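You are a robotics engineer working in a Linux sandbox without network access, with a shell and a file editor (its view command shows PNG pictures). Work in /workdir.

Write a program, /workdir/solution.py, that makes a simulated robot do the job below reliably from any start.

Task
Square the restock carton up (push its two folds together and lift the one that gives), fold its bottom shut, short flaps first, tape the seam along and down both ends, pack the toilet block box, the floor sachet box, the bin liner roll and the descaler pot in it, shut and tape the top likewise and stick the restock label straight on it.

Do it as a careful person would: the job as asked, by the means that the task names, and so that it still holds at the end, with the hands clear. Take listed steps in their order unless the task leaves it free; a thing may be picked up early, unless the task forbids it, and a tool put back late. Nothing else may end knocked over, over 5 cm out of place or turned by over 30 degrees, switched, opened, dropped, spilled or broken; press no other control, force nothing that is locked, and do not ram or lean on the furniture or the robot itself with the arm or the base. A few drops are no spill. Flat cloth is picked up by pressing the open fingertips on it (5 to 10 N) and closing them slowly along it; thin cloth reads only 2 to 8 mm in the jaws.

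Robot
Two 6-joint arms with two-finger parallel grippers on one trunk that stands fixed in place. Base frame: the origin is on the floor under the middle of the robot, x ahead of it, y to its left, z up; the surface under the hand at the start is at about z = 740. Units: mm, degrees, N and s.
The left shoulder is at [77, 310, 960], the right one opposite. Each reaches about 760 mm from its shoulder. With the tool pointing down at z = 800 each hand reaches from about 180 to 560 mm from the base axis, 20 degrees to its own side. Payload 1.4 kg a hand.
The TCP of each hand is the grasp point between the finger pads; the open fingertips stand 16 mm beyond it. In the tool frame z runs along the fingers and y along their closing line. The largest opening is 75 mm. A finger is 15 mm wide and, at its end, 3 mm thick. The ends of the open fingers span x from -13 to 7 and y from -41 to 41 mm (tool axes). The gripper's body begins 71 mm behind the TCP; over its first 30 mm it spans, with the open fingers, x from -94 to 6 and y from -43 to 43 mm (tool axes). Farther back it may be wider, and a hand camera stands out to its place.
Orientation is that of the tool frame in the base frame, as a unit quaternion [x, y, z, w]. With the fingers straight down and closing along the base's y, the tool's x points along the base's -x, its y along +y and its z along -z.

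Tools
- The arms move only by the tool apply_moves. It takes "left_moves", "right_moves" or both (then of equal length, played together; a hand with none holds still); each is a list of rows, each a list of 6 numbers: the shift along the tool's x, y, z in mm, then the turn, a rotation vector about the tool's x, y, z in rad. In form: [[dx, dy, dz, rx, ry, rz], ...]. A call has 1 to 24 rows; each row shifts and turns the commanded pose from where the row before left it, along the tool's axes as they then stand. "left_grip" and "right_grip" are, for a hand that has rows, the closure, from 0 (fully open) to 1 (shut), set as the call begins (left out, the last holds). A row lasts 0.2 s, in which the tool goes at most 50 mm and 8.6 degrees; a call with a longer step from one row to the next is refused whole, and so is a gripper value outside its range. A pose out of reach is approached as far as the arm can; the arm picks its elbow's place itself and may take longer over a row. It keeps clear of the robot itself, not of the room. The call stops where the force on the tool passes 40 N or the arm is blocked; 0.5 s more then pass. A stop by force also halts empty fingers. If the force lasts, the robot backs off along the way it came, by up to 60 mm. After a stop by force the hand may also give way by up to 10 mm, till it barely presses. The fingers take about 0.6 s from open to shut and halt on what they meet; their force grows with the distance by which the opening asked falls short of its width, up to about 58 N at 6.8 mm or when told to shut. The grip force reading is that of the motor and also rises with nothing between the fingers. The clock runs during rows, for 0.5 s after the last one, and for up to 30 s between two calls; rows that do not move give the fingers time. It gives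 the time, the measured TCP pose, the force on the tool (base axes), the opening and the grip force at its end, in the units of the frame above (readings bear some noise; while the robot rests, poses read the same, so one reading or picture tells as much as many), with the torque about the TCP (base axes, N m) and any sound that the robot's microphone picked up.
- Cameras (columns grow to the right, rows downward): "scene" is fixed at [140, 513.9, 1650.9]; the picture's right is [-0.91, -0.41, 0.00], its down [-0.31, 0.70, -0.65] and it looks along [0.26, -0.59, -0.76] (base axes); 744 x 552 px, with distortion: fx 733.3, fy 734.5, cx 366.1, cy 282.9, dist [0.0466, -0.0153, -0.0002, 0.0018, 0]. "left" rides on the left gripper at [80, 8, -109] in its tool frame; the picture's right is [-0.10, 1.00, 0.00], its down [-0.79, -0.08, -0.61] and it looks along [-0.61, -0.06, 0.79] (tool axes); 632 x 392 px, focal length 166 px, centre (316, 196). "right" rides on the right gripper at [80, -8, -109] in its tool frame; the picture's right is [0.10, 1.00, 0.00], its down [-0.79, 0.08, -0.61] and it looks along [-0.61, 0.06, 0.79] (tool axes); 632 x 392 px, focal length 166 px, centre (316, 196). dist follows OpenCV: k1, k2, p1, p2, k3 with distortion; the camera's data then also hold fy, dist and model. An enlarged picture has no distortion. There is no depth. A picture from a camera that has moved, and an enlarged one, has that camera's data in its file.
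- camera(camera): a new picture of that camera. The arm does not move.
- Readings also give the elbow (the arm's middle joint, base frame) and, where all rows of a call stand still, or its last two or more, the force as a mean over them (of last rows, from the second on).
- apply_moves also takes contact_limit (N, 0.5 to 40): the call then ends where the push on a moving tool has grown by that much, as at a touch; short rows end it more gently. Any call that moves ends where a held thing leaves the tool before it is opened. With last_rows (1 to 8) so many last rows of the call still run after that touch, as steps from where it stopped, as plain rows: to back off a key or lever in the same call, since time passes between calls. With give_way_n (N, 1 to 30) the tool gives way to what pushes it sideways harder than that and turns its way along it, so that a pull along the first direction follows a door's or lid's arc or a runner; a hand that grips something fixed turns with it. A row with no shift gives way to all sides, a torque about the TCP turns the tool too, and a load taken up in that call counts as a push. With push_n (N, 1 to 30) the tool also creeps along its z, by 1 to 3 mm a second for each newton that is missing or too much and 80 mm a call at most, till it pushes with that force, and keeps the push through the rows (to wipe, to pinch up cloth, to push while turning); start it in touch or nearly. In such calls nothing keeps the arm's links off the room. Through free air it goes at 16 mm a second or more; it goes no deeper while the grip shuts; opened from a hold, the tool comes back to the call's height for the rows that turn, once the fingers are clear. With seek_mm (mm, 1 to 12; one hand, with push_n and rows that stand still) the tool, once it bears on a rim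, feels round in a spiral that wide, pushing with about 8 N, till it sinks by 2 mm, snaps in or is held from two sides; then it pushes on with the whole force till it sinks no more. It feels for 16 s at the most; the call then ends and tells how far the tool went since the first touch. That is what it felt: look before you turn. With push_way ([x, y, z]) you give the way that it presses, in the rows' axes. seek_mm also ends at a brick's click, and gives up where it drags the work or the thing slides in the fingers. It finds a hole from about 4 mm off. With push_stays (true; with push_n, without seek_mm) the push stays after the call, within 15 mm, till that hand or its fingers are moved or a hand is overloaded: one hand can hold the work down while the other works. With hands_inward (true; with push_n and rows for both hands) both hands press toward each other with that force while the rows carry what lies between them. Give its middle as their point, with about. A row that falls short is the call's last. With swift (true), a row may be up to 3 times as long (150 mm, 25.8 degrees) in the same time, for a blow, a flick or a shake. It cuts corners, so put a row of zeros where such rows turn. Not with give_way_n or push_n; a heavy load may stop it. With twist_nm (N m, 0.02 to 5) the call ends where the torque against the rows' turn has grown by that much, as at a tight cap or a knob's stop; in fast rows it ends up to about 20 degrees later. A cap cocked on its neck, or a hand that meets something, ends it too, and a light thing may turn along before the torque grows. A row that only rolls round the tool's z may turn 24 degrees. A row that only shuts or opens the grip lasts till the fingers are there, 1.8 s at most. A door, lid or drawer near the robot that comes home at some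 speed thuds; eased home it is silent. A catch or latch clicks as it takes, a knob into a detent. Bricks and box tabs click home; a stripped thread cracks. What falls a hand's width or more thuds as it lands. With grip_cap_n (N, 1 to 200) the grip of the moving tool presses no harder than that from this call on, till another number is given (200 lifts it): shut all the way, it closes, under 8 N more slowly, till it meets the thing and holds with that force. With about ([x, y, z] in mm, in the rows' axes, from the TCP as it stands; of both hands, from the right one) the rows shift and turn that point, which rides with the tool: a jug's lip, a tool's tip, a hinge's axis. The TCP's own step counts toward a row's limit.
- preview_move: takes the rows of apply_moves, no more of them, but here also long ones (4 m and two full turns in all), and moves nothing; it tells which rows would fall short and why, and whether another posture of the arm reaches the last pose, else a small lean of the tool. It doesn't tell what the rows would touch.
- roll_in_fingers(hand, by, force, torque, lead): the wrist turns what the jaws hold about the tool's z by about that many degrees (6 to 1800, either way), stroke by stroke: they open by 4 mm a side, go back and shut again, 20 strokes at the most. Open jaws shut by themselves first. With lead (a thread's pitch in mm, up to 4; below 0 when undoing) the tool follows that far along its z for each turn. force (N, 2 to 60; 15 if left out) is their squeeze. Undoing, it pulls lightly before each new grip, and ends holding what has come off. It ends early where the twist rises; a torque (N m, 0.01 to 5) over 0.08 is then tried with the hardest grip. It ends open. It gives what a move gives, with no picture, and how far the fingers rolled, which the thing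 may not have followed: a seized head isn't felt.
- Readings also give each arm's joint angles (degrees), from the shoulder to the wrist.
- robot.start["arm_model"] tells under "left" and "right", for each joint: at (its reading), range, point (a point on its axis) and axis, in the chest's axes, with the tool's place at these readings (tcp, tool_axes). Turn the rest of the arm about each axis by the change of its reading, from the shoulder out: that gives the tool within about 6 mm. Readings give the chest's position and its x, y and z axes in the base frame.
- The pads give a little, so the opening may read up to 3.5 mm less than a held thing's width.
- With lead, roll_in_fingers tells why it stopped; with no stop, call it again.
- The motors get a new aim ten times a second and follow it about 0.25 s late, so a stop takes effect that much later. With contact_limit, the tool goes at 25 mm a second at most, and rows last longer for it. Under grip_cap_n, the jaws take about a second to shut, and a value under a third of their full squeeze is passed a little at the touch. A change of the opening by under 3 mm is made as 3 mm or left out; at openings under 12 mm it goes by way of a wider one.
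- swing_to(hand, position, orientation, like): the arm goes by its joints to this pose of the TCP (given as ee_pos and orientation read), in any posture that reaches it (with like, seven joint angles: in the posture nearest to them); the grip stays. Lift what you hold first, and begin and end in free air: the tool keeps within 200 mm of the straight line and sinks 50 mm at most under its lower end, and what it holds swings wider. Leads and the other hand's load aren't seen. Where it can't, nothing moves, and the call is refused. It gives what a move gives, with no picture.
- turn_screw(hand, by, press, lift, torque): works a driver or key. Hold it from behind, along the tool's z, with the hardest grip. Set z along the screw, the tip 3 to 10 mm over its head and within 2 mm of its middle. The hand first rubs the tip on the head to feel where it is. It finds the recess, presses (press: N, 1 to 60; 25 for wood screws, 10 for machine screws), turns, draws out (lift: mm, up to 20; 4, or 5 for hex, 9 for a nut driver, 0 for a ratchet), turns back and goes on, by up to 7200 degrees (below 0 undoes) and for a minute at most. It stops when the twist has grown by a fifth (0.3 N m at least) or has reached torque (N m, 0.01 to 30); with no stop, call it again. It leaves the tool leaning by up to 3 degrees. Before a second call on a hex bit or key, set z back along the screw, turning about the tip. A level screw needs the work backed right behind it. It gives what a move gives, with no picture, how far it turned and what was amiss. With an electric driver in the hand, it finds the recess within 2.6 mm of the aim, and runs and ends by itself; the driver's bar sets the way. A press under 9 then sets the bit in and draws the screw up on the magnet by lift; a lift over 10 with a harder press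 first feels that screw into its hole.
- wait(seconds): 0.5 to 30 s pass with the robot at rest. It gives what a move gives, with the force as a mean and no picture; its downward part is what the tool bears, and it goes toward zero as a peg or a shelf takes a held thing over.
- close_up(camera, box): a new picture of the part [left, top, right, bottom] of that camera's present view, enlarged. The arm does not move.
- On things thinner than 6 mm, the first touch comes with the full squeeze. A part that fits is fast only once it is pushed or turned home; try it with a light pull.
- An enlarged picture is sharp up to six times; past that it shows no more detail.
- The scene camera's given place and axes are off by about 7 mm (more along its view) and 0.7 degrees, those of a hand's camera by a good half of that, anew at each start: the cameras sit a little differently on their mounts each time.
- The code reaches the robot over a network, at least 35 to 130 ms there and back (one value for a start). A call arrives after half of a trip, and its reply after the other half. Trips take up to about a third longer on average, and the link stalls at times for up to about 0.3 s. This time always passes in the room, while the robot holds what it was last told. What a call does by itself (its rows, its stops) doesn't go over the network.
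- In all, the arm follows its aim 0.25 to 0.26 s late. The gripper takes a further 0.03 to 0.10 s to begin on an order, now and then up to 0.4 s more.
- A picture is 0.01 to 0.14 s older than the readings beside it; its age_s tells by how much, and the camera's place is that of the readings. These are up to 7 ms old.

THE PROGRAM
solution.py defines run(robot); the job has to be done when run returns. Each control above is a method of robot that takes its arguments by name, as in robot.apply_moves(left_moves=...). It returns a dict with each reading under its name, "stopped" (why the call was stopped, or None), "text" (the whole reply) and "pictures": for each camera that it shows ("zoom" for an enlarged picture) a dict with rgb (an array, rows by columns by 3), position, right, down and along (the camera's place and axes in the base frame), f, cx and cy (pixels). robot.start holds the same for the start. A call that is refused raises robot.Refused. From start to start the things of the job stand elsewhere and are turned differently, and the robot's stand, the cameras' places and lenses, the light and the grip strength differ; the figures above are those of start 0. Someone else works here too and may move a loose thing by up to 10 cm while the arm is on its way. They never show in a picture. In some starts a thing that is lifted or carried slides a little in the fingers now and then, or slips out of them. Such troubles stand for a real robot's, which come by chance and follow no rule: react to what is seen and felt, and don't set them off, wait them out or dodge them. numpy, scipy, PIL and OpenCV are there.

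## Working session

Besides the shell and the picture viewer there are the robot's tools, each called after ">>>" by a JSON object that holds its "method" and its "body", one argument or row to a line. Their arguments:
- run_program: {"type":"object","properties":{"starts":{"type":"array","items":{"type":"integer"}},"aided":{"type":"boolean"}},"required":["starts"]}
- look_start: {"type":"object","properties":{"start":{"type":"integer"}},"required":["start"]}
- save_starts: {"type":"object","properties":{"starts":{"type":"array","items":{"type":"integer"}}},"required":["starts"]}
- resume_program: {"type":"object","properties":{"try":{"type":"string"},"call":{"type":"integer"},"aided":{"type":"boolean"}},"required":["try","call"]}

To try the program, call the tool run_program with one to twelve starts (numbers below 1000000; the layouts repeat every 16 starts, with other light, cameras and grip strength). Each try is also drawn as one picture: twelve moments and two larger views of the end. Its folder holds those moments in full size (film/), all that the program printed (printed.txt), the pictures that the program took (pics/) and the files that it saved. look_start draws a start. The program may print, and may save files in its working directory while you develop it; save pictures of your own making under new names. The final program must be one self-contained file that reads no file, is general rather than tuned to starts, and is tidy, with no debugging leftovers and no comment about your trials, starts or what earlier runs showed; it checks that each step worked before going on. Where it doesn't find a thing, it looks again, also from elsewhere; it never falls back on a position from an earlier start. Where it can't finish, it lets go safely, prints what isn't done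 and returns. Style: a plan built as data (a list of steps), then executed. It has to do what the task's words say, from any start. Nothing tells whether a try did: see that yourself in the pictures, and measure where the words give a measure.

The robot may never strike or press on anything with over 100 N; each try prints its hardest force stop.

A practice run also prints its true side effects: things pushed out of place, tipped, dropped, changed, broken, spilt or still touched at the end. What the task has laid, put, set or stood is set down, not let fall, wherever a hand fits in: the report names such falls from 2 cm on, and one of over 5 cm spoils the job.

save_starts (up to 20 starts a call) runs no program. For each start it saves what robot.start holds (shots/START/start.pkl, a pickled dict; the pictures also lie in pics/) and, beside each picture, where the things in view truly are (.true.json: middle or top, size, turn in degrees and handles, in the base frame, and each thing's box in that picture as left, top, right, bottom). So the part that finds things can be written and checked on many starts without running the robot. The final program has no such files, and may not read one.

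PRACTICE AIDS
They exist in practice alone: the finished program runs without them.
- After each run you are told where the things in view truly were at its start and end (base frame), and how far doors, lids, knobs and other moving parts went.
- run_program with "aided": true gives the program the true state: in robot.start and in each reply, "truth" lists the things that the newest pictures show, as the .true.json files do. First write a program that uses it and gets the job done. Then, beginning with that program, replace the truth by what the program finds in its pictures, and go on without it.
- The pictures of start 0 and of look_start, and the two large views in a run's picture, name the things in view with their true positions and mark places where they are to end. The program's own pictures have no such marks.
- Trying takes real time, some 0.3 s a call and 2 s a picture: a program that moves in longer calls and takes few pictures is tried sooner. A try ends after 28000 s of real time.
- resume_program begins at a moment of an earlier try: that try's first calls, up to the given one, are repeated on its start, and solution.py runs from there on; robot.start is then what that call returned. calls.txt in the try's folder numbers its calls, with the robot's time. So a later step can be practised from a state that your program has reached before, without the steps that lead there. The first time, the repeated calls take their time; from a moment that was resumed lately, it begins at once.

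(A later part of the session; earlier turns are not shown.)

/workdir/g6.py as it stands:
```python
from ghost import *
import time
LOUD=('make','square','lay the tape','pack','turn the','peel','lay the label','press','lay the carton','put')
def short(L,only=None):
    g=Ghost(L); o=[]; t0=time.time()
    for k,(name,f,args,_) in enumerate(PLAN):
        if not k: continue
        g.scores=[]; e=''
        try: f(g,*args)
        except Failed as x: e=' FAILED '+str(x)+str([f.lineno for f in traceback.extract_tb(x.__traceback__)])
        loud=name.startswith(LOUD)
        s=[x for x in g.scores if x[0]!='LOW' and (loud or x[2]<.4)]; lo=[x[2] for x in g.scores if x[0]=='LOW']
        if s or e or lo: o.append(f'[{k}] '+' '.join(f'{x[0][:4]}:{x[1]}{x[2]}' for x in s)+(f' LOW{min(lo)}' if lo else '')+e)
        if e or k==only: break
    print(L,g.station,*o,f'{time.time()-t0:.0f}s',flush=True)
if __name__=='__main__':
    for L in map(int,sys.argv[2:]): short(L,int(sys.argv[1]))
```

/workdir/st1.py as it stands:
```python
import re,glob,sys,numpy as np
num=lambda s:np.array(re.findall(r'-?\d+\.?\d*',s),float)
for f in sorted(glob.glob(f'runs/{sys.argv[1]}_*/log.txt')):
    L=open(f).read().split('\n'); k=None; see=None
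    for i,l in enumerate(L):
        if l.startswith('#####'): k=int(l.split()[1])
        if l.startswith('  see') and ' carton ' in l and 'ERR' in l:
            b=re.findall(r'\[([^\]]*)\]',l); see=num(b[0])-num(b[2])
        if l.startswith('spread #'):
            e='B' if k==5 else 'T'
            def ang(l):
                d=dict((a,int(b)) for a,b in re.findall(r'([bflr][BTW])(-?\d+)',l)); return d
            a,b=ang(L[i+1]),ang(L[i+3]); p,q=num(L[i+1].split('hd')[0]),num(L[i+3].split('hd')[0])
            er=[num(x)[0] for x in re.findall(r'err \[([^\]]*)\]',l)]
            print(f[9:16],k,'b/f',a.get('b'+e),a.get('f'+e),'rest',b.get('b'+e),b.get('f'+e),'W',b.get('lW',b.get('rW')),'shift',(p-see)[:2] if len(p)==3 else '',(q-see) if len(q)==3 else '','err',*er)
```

```bash
cd /workdir && cat carton.py | sed -n 1,179p; cat devjob.py; cat gall.sh
```

```text
from sight import *
from typing import Callable, NamedTuple
# ---------------------------------------------------------------- the carton
LONG, WIDE, FLAP, BOARD, TOP = 240.0, 170.0, 85.0, 4.0, 53.0
INSIDE = -44.0
UPRIGHT, ON_FLAPS = TABLE + TOP, TABLE + 136      # heights of its middle
STATION = np.array([445, -130])     # where both arms work best on it
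FOLDING, TAPING, TURNING, PACKING = 75, 112, 80, 77      # its seam's turns from the line to the right shoulder
LABEL_PLACE = pose([0, 14, TOP + 3], spin(UP, 180))
STRAIGHT, SHUT, SPREAD = (0, 0, 0, 0), (90, 90, 90, 90), -14
TABLE_TOP = np.array([325.0, 600.0])
RIM = (46.5, 46.5, 51.0, 51.0)      # creases of the flaps, from the middle of the walls


class Form(NamedTuple):
    """How the opened carton is folded. Flap angles (0 straight, 90 shut) go in the order +x, -x, +y, -y."""
    upper: tuple = STRAIGHT
    lower: tuple = STRAIGHT
    corner: float = 90
    taped: bool = False


NARROWEST, WIDEST = Form((2, 2, 0, -7), SHUT), Form((-4, -4, -23, -25), SHUT)      # while it is packed


def carton(T, form):
    """The opened carton as blocks. T lies in its middle, x along the seam, z toward the upper flaps."""
    blocks = []
    for k, out in enumerate(level(np.array([form.corner - 90, form.corner + 90, 90, -90]))):
        middle = (-1) ** k * (level(0) * LONG if k < 2 else level(form.corner) * WIDE) / 2
        length = WIDE if k < 2 else LONG
        blocks.append(block(T @ pose(middle, axes(UP, out)), (BOARD, length + BOARD, 2 * RIM[k])))
        for way, angle in ((UP, form.upper[k]), (-UP, form.lower[k])):
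            along = cos(angle) * way - sin(angle) * out
            frame = pose(middle + way * RIM[k], axes(along, cos(angle) * out + sin(angle) * way))
            blocks.append(block(T @ frame, (BOARD, length - 6, FLAP), UP * FLAP / 2))
    return blocks


def flap_frame(k, angle):
    """Frame on the crease of an upper flap, in the carton's axes: z up the flap, x out of its outer face."""
    out = level([0, 180, 90, -90][k])
    return pose(out * (LONG, WIDE)[k // 2] / 2 + UP * RIM[k], axes(UP, out)) @ pose(NONE, spin([0, -1, 0], angle))


def carton_model(T, form):
    """The look of the opened carton, lying or standing on the table as T says."""
    blocks, lines, paint = carton(np.eye(4), form), [], []
    bends = np.transpose([STRAIGHT, form.upper, form.lower]).ravel()
    for k, (centre, R, (x, y, z)) in enumerate(blocks):
        inner, outer = (centre + rectangle(-y, y, -z, z, side * x)[:, [2, 0, 1]] @ R.T for side in (-1, 1))
        lines += [outer if bends[k] > 20 else outer[1:], inner[1:]] if k % 3 else [outer[1:3], outer[3:], inner[1:3]]
        paint += [('card', filled(face)[::2]) for face in ((outer, inner) if k % 3 == 1 else (outer,))]
    x, y = grid(*[np.arange(-210, 211, 35)] * 2)
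    ground = place(np.linalg.inv(T), np.c_[T[0, 3] + x, T[1, 3] + y, 0 * x + TABLE])
    paint.append(('table', ground[clearance(ground[:, None], 0, blocks) < 110][::2]))
    if form.taped:
        paint = [(colour, points[(np.abs(points[:, 1]) > 30) | (points[:, 2] < -20)]) for colour, points in paint]
        lines, paint = lines + [TAPE], paint + [('orange', filled(TAPE))]
    return Model(lines, paint, blocks)


def variants(form, doubt):
    """The ways in which a carton may truly stand, as walls and spread flaps spring back unevenly."""
    corners = [90] if form.corner == 90 else [88, 82, 76, 68, 60] if form.corner < 70 or doubt > 100 else [88, 82, 76]
    uppers = {tuple(np.where(np.equal(form.upper, SPREAD), (0, 0, *pair), form.upper)) for pair in ((-2, -21), (-14, -14), (-23, -25), (-24, -7))}
    return [form._replace(upper=upper, corner=corner) for upper in uppers for corner in corners]


TAPE = rectangle(-122, 122, -24, 24, TOP + 0.5)
FLOOR = block(pose([500, 0, TABLE - 500]), (3000, 3000, 1000))
GUN = np.array([(0, 0, c, 12) for c in (-17, 0, 17)] + [(-12, 22, c, 7) for c in (-20, 20)]
               + [(a, b, c, 14) for a, b in ((-25, 8), (-50, 14)) for c in (-15, 15)]
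               + [(-105 + 25 * cos(t), 59 + 25 * sin(t), 0, 33) for t in range(0, 360, 60)]
               + [(a, 33.5, 0, 18) for a in (-175, -200, -225, -255, -280)], float)
HANDLE = np.array([-235, 33.5, 0])
GUN_MIDDLE = np.array([-130, 45, 0])
GUN_RING = np.array([-105, 59, 26]) + 37 * level(np.arange(95, 266, 4))      # the part of it that the holding hand sees


def gun_grip(along, lean, flip):
    """The tool on the handle, in the gun's frame (x to the roller, y to the roll's side); flip 1 has the camera ahead."""
    return pose([along, HANDLE[1], 0], axes([sin(lean), 0, -cos(lean)], [flip, 0, 0]))


TAPING_GRIP = gun_grip(-195, 12, 1)


def slipped(slips):
    """The taping grip after the gun has slid ahead and aside (mm) and pivoted (degrees) between the pads."""
    pivot = TAPING_GRIP[:3, 3]
    return np.linalg.inv(pose(pivot + slips * [1, 1, 0], spin([0, 1, 0], slips[..., 2]), pivot)) @ TAPING_GRIP


def gun_pose(box, x, z, gam, cant=0):
    x, z, gam = np.asarray(x, float), np.asarray(z) + TOP, np.asarray(gam, float)
    R = spin(UP, cant) @ spin([0, 1, 0], gam) @ np.array([[1, 0, 0], [0, 0, 1.], [0, -1, 0]])
    return box @ pose(np.stack([x, 0 * gam, z], -1), R)


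class Good(NamedTuple):
    size: tuple
    colour: str
    slot: tuple         # its place in the carton
    turns: tuple        # the ways in which it may lie there


GOODS = {'toilet block box': Good((100, 52, 40), 'blue', (53, -47), (0, 180)),
         'floor sachet box': Good((85, 48, 36), 'green', (-57, -47), (-10, 0, 10, 170, 180, 190)),
         'bin liner roll': Good((120, 44, 36), 'yellow', (43, 21), (0, 180)),
         'descaler pot': Good((52, 52, 41), 'red', (-62, 22), tuple(range(0, 360, 20)))}


class Load(NamedTuple):
    balls: np.ndarray   # spheres that fill it
    width: float        # between the jaws
    squeeze: float
    weight: float
    middle: np.ndarray


def balls(length, width, height):
    x, y = grid(np.linspace(-1, 1, 4) * (length - height) / 2, np.array([-1, 1]) * (width - height) / 2)
    return np.c_[x, y, 0 * x, 0 * x + height / 2]


LOADS = {'tape gun': Load(GUN, 22, 200, 4.2, GUN_MIDDLE),
         **{name: Load(balls(*good.size), good.size[1], 25, 1.0, NONE) for name, good in GOODS.items()}}


def packet(good):
    """A printed box with a coloured stripe along one side of its top."""
    (x, y, z), colour = np.array(good.size) / 2, good.colour
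    sides = np.array([[(a, b, z), (a, b, -z)] for a in (-x, x) for b in (-y, y)])
    return Model([rectangle(-x, x, -y, y, z), rectangle(-x, x, y - 15, y, z), rectangle(-x, x, -y, y, -z), *sides],
                 [(colour, filled(rectangle(-x, x, y - 15, y, z))), ('white', filled(rectangle(-x, x, -y, y - 15, z)))],
                 [block(np.eye(4), good.size)])


def slanted(outline):
    return outline @ spin([1, 0, 0], 54).T


FOLD_A, FOLD_B, FOLD_C = 120.0, -120.0, -290.0      # along the flat carton: left fold, hinge under it, right fold
LABEL, FEEDER = rectangle(-45.5, 45.5, -57, 57, 0), rectangle(-59, 59, -33, 85, -1)
LEAFLET = slanted(rectangle(-210, 210, -164, 164, 0))
MODELS = {
    'toilet block box': packet(GOODS['toilet block box']),
    'floor sachet box': packet(GOODS['floor sachet box']),
    'bin liner roll': Model([rectangle(-59, 59, -22, 22, 0), *[np.array([(x, -14, 13), (x, 0, 18), (x, 14, 13)]) for x in (-30, 30)]],
                            [('yellow', filled(rectangle(-30, 30, -18, 18, 10))),
                             *[('dark', filled(rectangle(x, x + 28, -18, 18, 10))[::2]) for x in (-60, 32)]]),
    'descaler pot': Model([circle(0, 0, 26, 20.5)], [('red', filled(circle(0, 0, 26, 20.5))), ('red', filled(circle(0, 0, 26, 17)))]),
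    'label': Model([LABEL, FEEDER[1:]], [('white', filled(LABEL)), ('dark', dotted(FEEDER[1:] * 0.92, 16)[0])]),
    'tape gun': Model([circle(-105, 59, 54, 24), circle(-105, 59, 37, 26), rectangle(-295, -175, 22.5, 44.5, 16), circle(0, 0, 12, 27)],
                      [('red', filled(circle(-105, 59, 37, 26))), ('orange', circle(-105, 59, 46, 24)),
                       ('red', filled(rectangle(-295, -175, 22.5, 44.5, 16))), ('dark', circle(0, 0, 6, 27)[::3])]),
    'flat carton': Model([rectangle(FOLD_C, -53, -136, 136, 10), rectangle(-47, FOLD_A, -131.5, 131.5, 8)],
                         [('card', filled(rectangle(FOLD_C, FOLD_A, -134, 134, 8))),
                          ('table', dotted(rectangle(FOLD_C - 18, FOLD_A + 18, -152, 152, 0), 70)[0])]),
    'stuck label': Model([LABEL], [('white', filled(LABEL))]),
    'table': Model([rectangle(-325, 325, -600, 600, 0)], [('table', dotted(rectangle(-300, 300, -570, 570, 0), 90)[0])]),
    'leaflet': Model([LEAFLET], [('white', dotted(LEAFLET * 0.95, 50)[0]), ('table', dotted(LEAFLET[:2] - [0, 25, 0], 50)[0])])}

SOLIDS = {  # size, centre and slant of the blocks that fill each thing
    **{name: [(good.size, NONE, 0)] for name, good in GOODS.items()},
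    'label': [((120, 118, 75), (0, 26, -38.5), 0), ((91, 26, 1), (0, -45, -1), 0)],
    'tape gun': [((104, 66, 50), (-105, 59, -4), 0), ((66, 104, 50), (-105, 59, -4), 0),
                 ((125, 24, 44), (-235, 33.5, -7), 0), ((64, 40, 54), (-20, 8, -2), 0)],
    'flat carton': [((410, 270, 9), (-85, 0, 2), 0)],
    'leaflet': [((424, 332, 60), (0, 0, -31), 54)],
    'table': [((100, 3000, 2000), (385, 0, 0), 0)]}
SEARCH = {  # where a thing is sought at first: middle, heading, and how far off each may be
    'table': ((580, -260, TABLE), -15, (160, 200), 40),
    'leaflet': ((680, -300, TABLE + 132.6), -100, (240, 280), 50),
    'label': ((660, 50, LABEL_HEIGHT), -100, (180, 260), 80),
    'tape gun': ((500, -600, TABLE + 29), 0, (330, 220), 70),
    'flat carton': ((440, -150, TABLE + 2), 85, (180, 220), 70),
    **{name: ((460, 130, TABLE + good.size[2] / 2), 0, (280, 300), 180) for name, good in GOODS.items()}}
import sys,pickle,builtins,traceback,os,resource,time
from job import *
START=time.time()
np.set_printoptions(precision=1,suppress=True,linewidth=200)
def log(*a):
    with open('log.txt','a') as f: builtins.print(*[round(float(v),2) if isinstance(v,(float,np.floating)) else v for v in a],file=f)
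import job as _j,scene as _s
_j.print=_s.print=lambda *a:log('PRINT',*a)
OFF0={'left':np.array([-.65,.2,.6,1.85,-2.05,-4.75]),'right':np.array([.1,.05,-.45,-4.85,.35,-1.6])}
BASE0={'left':np.array([10.3,-1,3.2]),'right':np.array([-20.5,1.9,1.])}
PIV={'left top':(120,0,46.5),'right top':(-120,0,46.5),'back top':(0,85,51),'front top':(0,-85,51),'left bottom':(120,0,-46.5),'right bottom':(-120,0,-46.5),'back bottom':(0,85,-51),'front bottom':(0,-85,-51)}
def kabsch(A,B):
    A,B=np.array(A,float),np.array(B,float); R=Rotation.align_vectors(B-B.mean(0),A-A.mean(0))[0].as_matrix(); return pose(B.mean(0),R,A.mean(0))
class Enough(BaseException): pass
class Dev(Job):
    n=0; t=0; truth={}; last=None; shown=()
    def __getstate__(s): return {k:v for k,v in s.__dict__.items() if k not in('robot','last')}
    def note(s,*a): log('  ',*a)
    def trouble(s,e):
        log('!!!!! TROUBLE',repr(e)[:300],[f.lineno for f in traceback.extract_tb(e.__traceback__)])
        s.troubles=getattr(s,'troubles',0)+1
        s.watch('trouble',800,None if 'carton' in s.at else [450,-130,780])
        if s.troubles>getattr(s,'most',6): raise Enough('enough')
    def take(s,r):
        super().take(r); s.last=r; s.t=r.get('time_s',s.t)
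        if r.get('pictures') and not getattr(s,'pictured',0): s.truth={}
        s.pictured=bool(r.get('pictures'))
        s.truth={**s.truth,**{t['name']:t for t in r.get('truth',[])}}
        if hasattr(s,'started'): s.n+=1
        extra=[l for l in r.get('text','').split('\n') if l and not l.startswith(('time_s','chest','left_','right_','left joints','right joints','stops so far','Camera','camera','The picture','zoom')) and 'rip' not in l]
        if extra and not r.get('pictures'): log('  >>',s.n,s.t,str(extra)[:300])
        return r
    def move(s,*a,**k):
        if s.t>getattr(s,'until',2100): raise Enough('time is up')
        try: super().move(*a,**k)
        finally:
            with open('all.txt','a') as f: builtins.print(s.n,s.t,*[f'| {a.name[0]} {place(a.now,a.point).round()} e{(place(a.now,a.point)-place(a.aim,a.point)).round()} P{np.round(a.push)} F{a.force.round()} w{a.width:.0f} q{a.q.round()}' for a in s.arms],file=f)
    def mark(s,tag=''):
        os.makedirs('st',exist_ok=True); pickle.dump(s,open(f'st/{s.n}.pkl','wb'))
        if tag: log('== mark',s.n,tag)
    def zoom_at(s,c,X,size):
        from vis import proj
        if c=='scene': p=s.scene; Wd,Hd=744,552
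        else:
            a=getattr(s,c); k=a.side; T=a.now; R=T[:3,:3]; Wd,Hd=632,392
            p=dict(position=T[:3,3]+R@[80,8*k,-109],right=R@[-.098*k,.995,0],down=R@[-.79,-.078*k,-.608],along=R@[-.605,-.06*k,.794],f=166,cx=316,cy=196)
        u,v=proj(p,np.array(X,float)); z=(np.array(X)-p['position'])@p['along']
        if not np.isfinite(u): u,v,z=316,196,1
        w=min(p['f']*size/z,Wd); hh=w*Hd/Wd
        u=np.clip(u,w/2,Wd-w/2); v=np.clip(v,hh/2,Hd-hh/2)
        return s.take(s.robot.close_up(camera=c,box=[int(b) for b in (u-w/2,v-hh/2,u+w/2,v+hh/2)]))
    def true_box(s):
        A,B=[],[]
        for k,p in PIV.items():
            t=s.truth.get(f'restock carton {k} flap')
            if t: A.append(p); B.append(t['pivot'])
        return kabsch(A,B) if len(A)>=3 else None
    def true_pose(s,n):
        if n=='carton':
            T=s.true_box()
            if T is None: return None
            return T
        if n=='flat carton':
            t=s.truth.get('restock carton'); return t and pose(np.array(t['centre']),spin(UP,t['yaw']+180.))
        t=next((t for k,t in s.truth.items() if k.endswith({'label':'restock label'}.get(n,n))),None)
        if not t: return None
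        return pose(np.array(t['handles'][0]),spin(UP,t['yaw']),HANDLE) if 'gun' in n else pose(np.array(t['centre']),spin(UP,t['yaw']))
    def sighted(s,name,views,T,shares):
        Q=s.true_pose(name); s.ns=getattr(s,'ns',0)+1
        log('  see',s.ns,name,len(views),T[:3,3].round(),round(heading(T[:3,0])),(shares*100).round(),*(() if Q is None else ('ERR',(T-Q)[:3,3].round(),round(wrap(heading(T[:3,0])-heading(Q[:3,0]),180),1))))
        if len(views)<8: os.makedirs('see',exist_ok=True); pickle.dump(dict(name=name,views=views,guess=s.at[name],T=T,Q=Q,form=s.form,maybe=s.maybe,truth=s.truth,at=s.at),open(f'see/{s.ns}.pkl','wb'))
    def roller(s,row): Tape(s).L(str(tuple(round(float(v),1) for v in row)))
    def upright(s):
        T=s.true_box()
        if T is not None:
            x=T[:3,0]*np.sign(T[:3,0]@s.box[:3,0]); s.box=pose(T[:3,3],axes(UP,x))
    def watch(s,tag,size=650,at=None,cam='scene'):
        s.shown=next((v for f in traceback.extract_stack() for k,v in (('pack',tuple(GOODS)),('_label',('restock label',))) if f.name.endswith(k)),())
        r=s.zoom_at(cam,s.box[:3,3]+[0,0,40] if at is None else at,size)
        os.makedirs('w',exist_ok=True); cv2.imwrite(f'w/{s.n:04d} {tag}.png',r['pictures']['zoom']['rgb'][...,::-1])
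        log(f'{tag} #{s.n} t{s.t:.0f}',*[f'| {a.name[0]} {a.tip.round()} err {(a.tip-place(a.aim,TIP)).round()} F{a.force.round()} w{a.width:.0f}' for a in s.arms])
        T=s.true_box(); ang={n[15:].replace(' flap','').replace(' wall','W').replace(' bottom','B').replace(' top','T').replace('ront','').replace('ack','').replace('eft','').replace('ight',''):round(t['now']) for n,t in s.truth.items() if n.startswith('restock carton') and 'now' in t}
        log('     ',*(() if T is None else (T[:3,3].round(),'hd',round(heading(T[:3,0])),'z',(T[:3,2]*100).round())),' '.join(f'{k}{v}' for k,v in sorted(ang.items())),*[(k[:5],t['centre'],t['yaw'],t['tilt']) for k,t in s.truth.items() if any(k.endswith(n) for n in s.shown)])
        s.mark()
def load(robot,run,call):
    s=pickle.load(open(f'/workdir/runs/{run}/st/{call}.pkl','rb')); s.robot=robot; s.n=call
    Rig.take(s,robot.start); return s
def fresh(robot,cache=True):
    s=Dev(robot); s.started=True; s.cache=cache
    s.scene={k:np.array(v) if isinstance(v,list) else v for k,v in robot.start['pictures']['scene'].items() if k!='rgb'}
    return s
def stock(s):
    f='/workdir/sv/c%s.pkl'%os.getcwd().split('start')[-1]
    if s.cache and os.path.exists(f):
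        cal,s.at=pickle.load(open(f,'rb'))
        for a,c in zip(s.arms,cal): a.offset,a.base,a.lens,a.tint,a.eye,a.focal=c; s.rest(a)
    else:
        t=time.process_time(); Job.take_stock(s); log('stock',s.t,'cpu',time.process_time()-t)
        pickle.dump(([(a.offset,a.base,a.lens,a.tint,a.eye,a.focal) for a in s.arms],s.at),open(f,'wb'))
PLAN[0]=PLAN[0]._replace(action=stock)
def guard(f):
    def run(robot):
        try: f(robot)
        except BaseException: log(traceback.format_exc()[-700:])
    return run
def true_gun(j):
    t=j.truth.get('red tape gun')
    return t and (t['centre'],t['yaw'],t['tilt'],t['handles'],t['size'])
class Tape:
    def __init__(s,j): s.j=j; s.u=j.box[:3,0]
    def L(s,tag):
        j=s.j; R=j.right; G=np.linalg.inv(j.box)@R.now@np.linalg.inv(j.held[2]); A=np.linalg.inv(j.box)@R.aim@np.linalg.inv(j.held[2])
        log(tag,f'#{j.n} roller',G[:3,3]-[0,0,53],'err',G[:3,3]-A[:3,3],'gam',round(np.degrees(np.arctan2(-G[2,0],G[0,0]))),'tilt',(G[:3,2][[0,2]]*57.3),'F',R.force@j.box[:3,:3],'w',R.width,'L',place(np.linalg.inv(j.box),j.left.tip).round(),'rip',j.heard.count('rip'),'SNAP'*j.heard.count('snap')); j.mark()
#!/bin/bash
export OMP_NUM_THREADS=1; (python3 g6.py ${1:-99} 0 1 2 3 4 5 6 7 > v/g1.txt 2>&1 & python3 g6.py ${1:-99} 8 9 10 11 12 13 14 15 > v/g2.txt 2>&1; wait); cat v/g1.txt v/g2.txt | sed -E 's/carr:/c/g; s/pack:/p/g; s/\[(9|24)\] hold:l0.[2-9][0-9]? //g; s/\[12\] shov:b0.[4-9][0-9]? turn:l1.[0-9]+ turn:r1.[0-9]+ //'; date
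```

```bash
cd /workdir && sed -n 278,292p scene.py; python3 st1.py 075 2>&1 | cut -c1-220 | head -50
```

```text
        grips, liking = self.grips(name)
        order = np.argsort(-worth)[:80]
        ways = [(-1, None, None, None)]
        for arm in arms if len(spots) else ():
            picks = self.on_table(arm, name, self.at[name][None], grips)[0]
            ks = np.argsort(-picks.clip(None, 1) - liking)[:24]
            both = np.minimum(self.on_table(arm, name, spots[order], grips[ks]), picks[ks]).clip(None, 1)
            least = np.minimum(both, worth[order, None])
            i, k = np.unravel_index(np.argmax(least + (both + worth[order, None]) / 4 + liking[ks]), both.shape)
            ways.append((least[i, k], arm, grips[ks[k]], spots[order[i]]))
        return max(ways, key=lambda way: way[0])

    def hold(self, name, arm, grip, origin):
        """Take note of what a hand holds, and how."""
        load, inside = LOADS[name], np.linalg.inv(grip)
start64 5 b/f -23 -10 rest -17 -6 W 74 shift [-70. -26.] [-109.  -24.    1.] err -38.0 17.0
start64 5 b/f -60 -20 rest -22 -6 W 86 shift [-55.  -2.] [-54.  -6.   8.] err -19.0 15.0
start65 5 b/f -24 -2 rest -6 2 W 87 shift [-71.  -4.] [-30.  -8.   6.] err -6.0 14.0
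start65 14 b/f -13 -21 rest -1 -2 W 91 shift [-49. -30.] [-53. -45.  -1.] err -26.0 21.0
start67 5 b/f -50 -42 rest -22 -16 W 83 shift [-2. -1.] [-4.  0.  1.] err 5.0 -2.0
start67 14 b/f -46 -50 rest -21 -23 W 88 shift [-1.  3.] [-2.  3.  1.] err -1.0 4.0
start68 5 b/f -55 -41 rest -24 -15 W 84 shift [-5. -3.] [-3. -1.  1.] err 4.0 7.0
start68 14 b/f -22 -40 rest 1 3 W 88 shift [-26. -20.] [-67. -35.   0.] err -9.0 22.0
start68 20 b/f -48 -52 rest -20 -24 W 88 shift [-2. -1.] [-1. -1.  0.] err -0.0 15.0
start69 5 b/f -51 -38 rest -18 -12 W 85 shift [-21.  -5.] [-21.  -1.   7.] err -11.0 15.0
start70 5 b/f -52 -49 rest -23 -18 W 83 shift [-2.  0.] [-4.  1.  1.] err 0.0 1.0
start70 14 b/f -46 -46 rest -21 -21 W 88 shift [6. 2.] [2. 1. 0.] err 0.0 7.0
start72 5 b/f -50 -9 rest -18 2 W 87 shift [-43.  -7.] [-36.  -2.   6.] err -8.0 15.0
start74 5 b/f -56 -42 rest -19 -13 W 81 shift [-10.   0.] [-28.   2.   8.] err -1.0 9.0
start74 5 b/f -56 -51 rest -22 -19 W 81 shift [-7. -1.] [0. 1. 0.] err -5.0 7.0
start74 14 b/f -29 -45 rest -9 -15 W 88 shift [-32. -11.] [-17.  -9.   5.] err -13.0 17.0
start75 5 b/f -54 -39 rest -25 -14 W 84 shift [-11.  -3.] [-6.  2.  1.] err -1.0 6.0
start75 14 b/f -48 -50 rest -20 -24 W 92 shift [-2. -1.] [-6. -2.  0.] err -3.0 6.0
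start76 5 b/f -54 -46 rest -25 -17 W 83 shift [-7. -1.] [-2.  3.  1.] err -3.0 7.0
start76 14 b/f -55 -49 rest -26 -22 W 88 shift [4. 0.] [4. 0. 1.] err -15.0 1.0
start77 5 b/f -55 -42 rest -25 -15 W 83 shift [-9. -1.] [-6.  2.  2.] err -1.0 8.0
start77 14 b/f -11 -24 rest 0 -10 W 88 shift [-65.  -8.] [-90. -25.   0.] err -16.0 18.0
start79 5 b/f -51 -45 rest -23 -17 W 83 shift [-2. -2.] [-2.  1. -1.] err 2.0 2.0
start79 14 b/f -46 -50 rest -21 -23 W 88 shift [-6.  3.] [-10.   1.   1.] err 1.0 5.0
```

```bash
cd /workdir && python3 st1.py 074 2>&1 | cut -c1-220 | head -40; grep -n "def spread" -A16 job_v8.py | cut -c1-220; ./all.sh 64 0 0 >/dev/null 2>&1; grep -n "spread" runs/075_start72/log.txt | head; cat all.sh
```

```text
start49 5 b/f -39 -24 rest -17 -9 W 86 shift [3. 1.] [1. 0. 1.] err 19.0 -8.0
start50 5 b/f -46 -13 rest -21 -2 W 85 shift [-8.  1.] [-9.  0.  1.] err 23.0 -9.0
start50 14 b/f -14 -45 rest -1 -20 W 88 shift [-2. -1.] [-7. -1.  0.] err 27.0 -6.0
start52 5 b/f -33 -32 rest -14 -13 W 87 shift [5. 0.] [ 1. -1.  0.] err 17.0 -11.0
start52 14 b/f -15 -47 rest -2 -21 W 92 shift [1. 2.] [-1.  1.  0.] err 27.0 -9.0
start53 5 b/f -49 -15 rest -22 -2 W 84 shift [-2. -1.] [-6. -2.  1.] err 25.0 -7.0
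start53 14 b/f -19 -46 rest -6 -21 W 88 shift [0. 5.] [-5.  3.  1.] err 25.0 -5.0
start54 5 b/f -50 -16 rest -22 -4 W 86 shift [-1. -1.] [-2. -1.  0.] err 23.0 -5.0
start54 14 b/f -15 -48 rest -1 -22 W 88 shift [-5.  2.] [-6.  1.  1.] err 22.0 -7.0
start55 5 b/f -46 -14 rest -20 -2 W 86 shift [-4. -2.] [-9. -1.  0.] err 27.0 -6.0
start55 14 b/f -15 -46 rest -2 -21 W 88 shift [-4.  5.] [-8.  3.  0.] err 27.0 -5.0
start57 5 b/f -48 -15 rest -22 -2 W 86 shift [-2. -2.] [-7. -2.  0.] err 23.0 -4.0
start57 14 b/f -15 -41 rest -1 -18 W 88 shift [ 0. -1.] [-5. -6.  0.] err 27.0 -6.0
start59 5 b/f -44 -14 rest -19 -1 W 84 shift [ 2. -4.] [-3. -4.  0.] err 27.0 -6.0
start61 5 b/f -45 -15 rest -20 -2 W 84 shift [1. 0.] [-15.  -2.  -1.] err 25.0 -6.0
start62 5 b/f -46 -15 rest -21 -2 W 84 shift [-1.  0.] [-6.  0.  0.] err 25.0 -4.0
start62 14 b/f -23 -44 rest -8 -19 W 88 shift [3. 4.] [0. 3. 1.] err 24.0 -1.0
start63 5 b/f -48 -13 rest -22 -2 W 84 shift [-8. -1.] [-12.   1.   0.] err 24.0 -5.0
start63 14 b/f -14 -44 rest -1 -19 W 88 shift [-3.  4.] [-6.  2.  1.] err 26.0 -5.0
385:    def spread(self):
386-        """Bend both long flaps outward at once, so that they are out of the way of the short ones and of the goods.
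387-        On a further try, each in turn gets the longer lever."""
388-        lean, angles = self.form.upper, np.array([21, 21, 2, -12, -23, -34, -45])
389-        if lean[0] > 30 or lean[2] < 0 and not self.attempt:
390-            return
391-        self.restore(PACKING)
392-        levers = (68, 68) if not self.attempt else (74, 52) if self.attempt % 2 else (52, 74)
393-        faces = [self.flap_point(k, angles, np.r_[115, [lever] * 6], 5 - 0.7 * (90 - self.form.corner), -2) for k, lever in zip((2, 3), levers)]
394-        tracks, ways = self.astride(faces, [self.shape(upper=(*lean[:2], a, a)) for a in angles.clip(None, 0)], 66)
395-        self.reform(upper=(*lean[:2], SPREAD, SPREAD))
396-        self.move(tracks, {arm: way * np.interp(-angles, [0, 15], [0, 6 + min(self.attempt, 2)])[:, None] for arm, way in ways.items()}, mm=8)
397-        self.watch('spread')
398-        self.move({arm: [track[2], track[1], shifted(track[0], 10 * ways[arm][2] + 15 * UP)] for arm, track in tracks.items()},
399-                  dict.fromkeys(self.arms, np.zeros((3, 3))), mm=12)
400-        self.watch('free')
401-
58:##### 5 spread the long bottom flaps t 267.7 call 140 cpu 97 real 906 MB 291 1761
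62:spread #156 t307 | l [ 300. -158.  983.] err [-8. -5.  7.] F[ 8. -4.  6.] w66 | r [ 649. -146.  997.] err [15. -5.  7.] F[-12.   0.   2.] w66
82:##### 5 spread the long bottom flaps t 372.1 call 184 cpu 120 real 1080 MB 291 1742
148:PRINT Not done: bend the near bottom flap over them; shut the near bottom flap; bend the far bottom flap; shut the far bottom flap; tape the bottom; lay the carton on its side; stand it on its bottom; spread the long top flaps; pack the toilet block box; pack the floor sachet box; pack the bin liner roll; pack the descaler pot; lay the tape gun ready; spread the long top flaps; fold the short top flaps in; bend the near top flap over them; shut the near top flap; bend the far top flap; shut the far top flap; tape the top; put the tape gun back; turn the carton for the label; peel the label off; lay the label on the carton; press the label down; draw the hands clear.
#!/bin/bash
# all.sh START first last : per-call readings of the newest run
d=$(ls -d /workdir/runs/*_start$1 | tail -1); awk -v a=$2 -v b=$3 '$1>=a && $1<=b' $d/all.txt | sed 's/\[ */[/g; s/\. /  /g; s/\.\]/]/g; s/  */ /g; s/-0\b/0/g'
```

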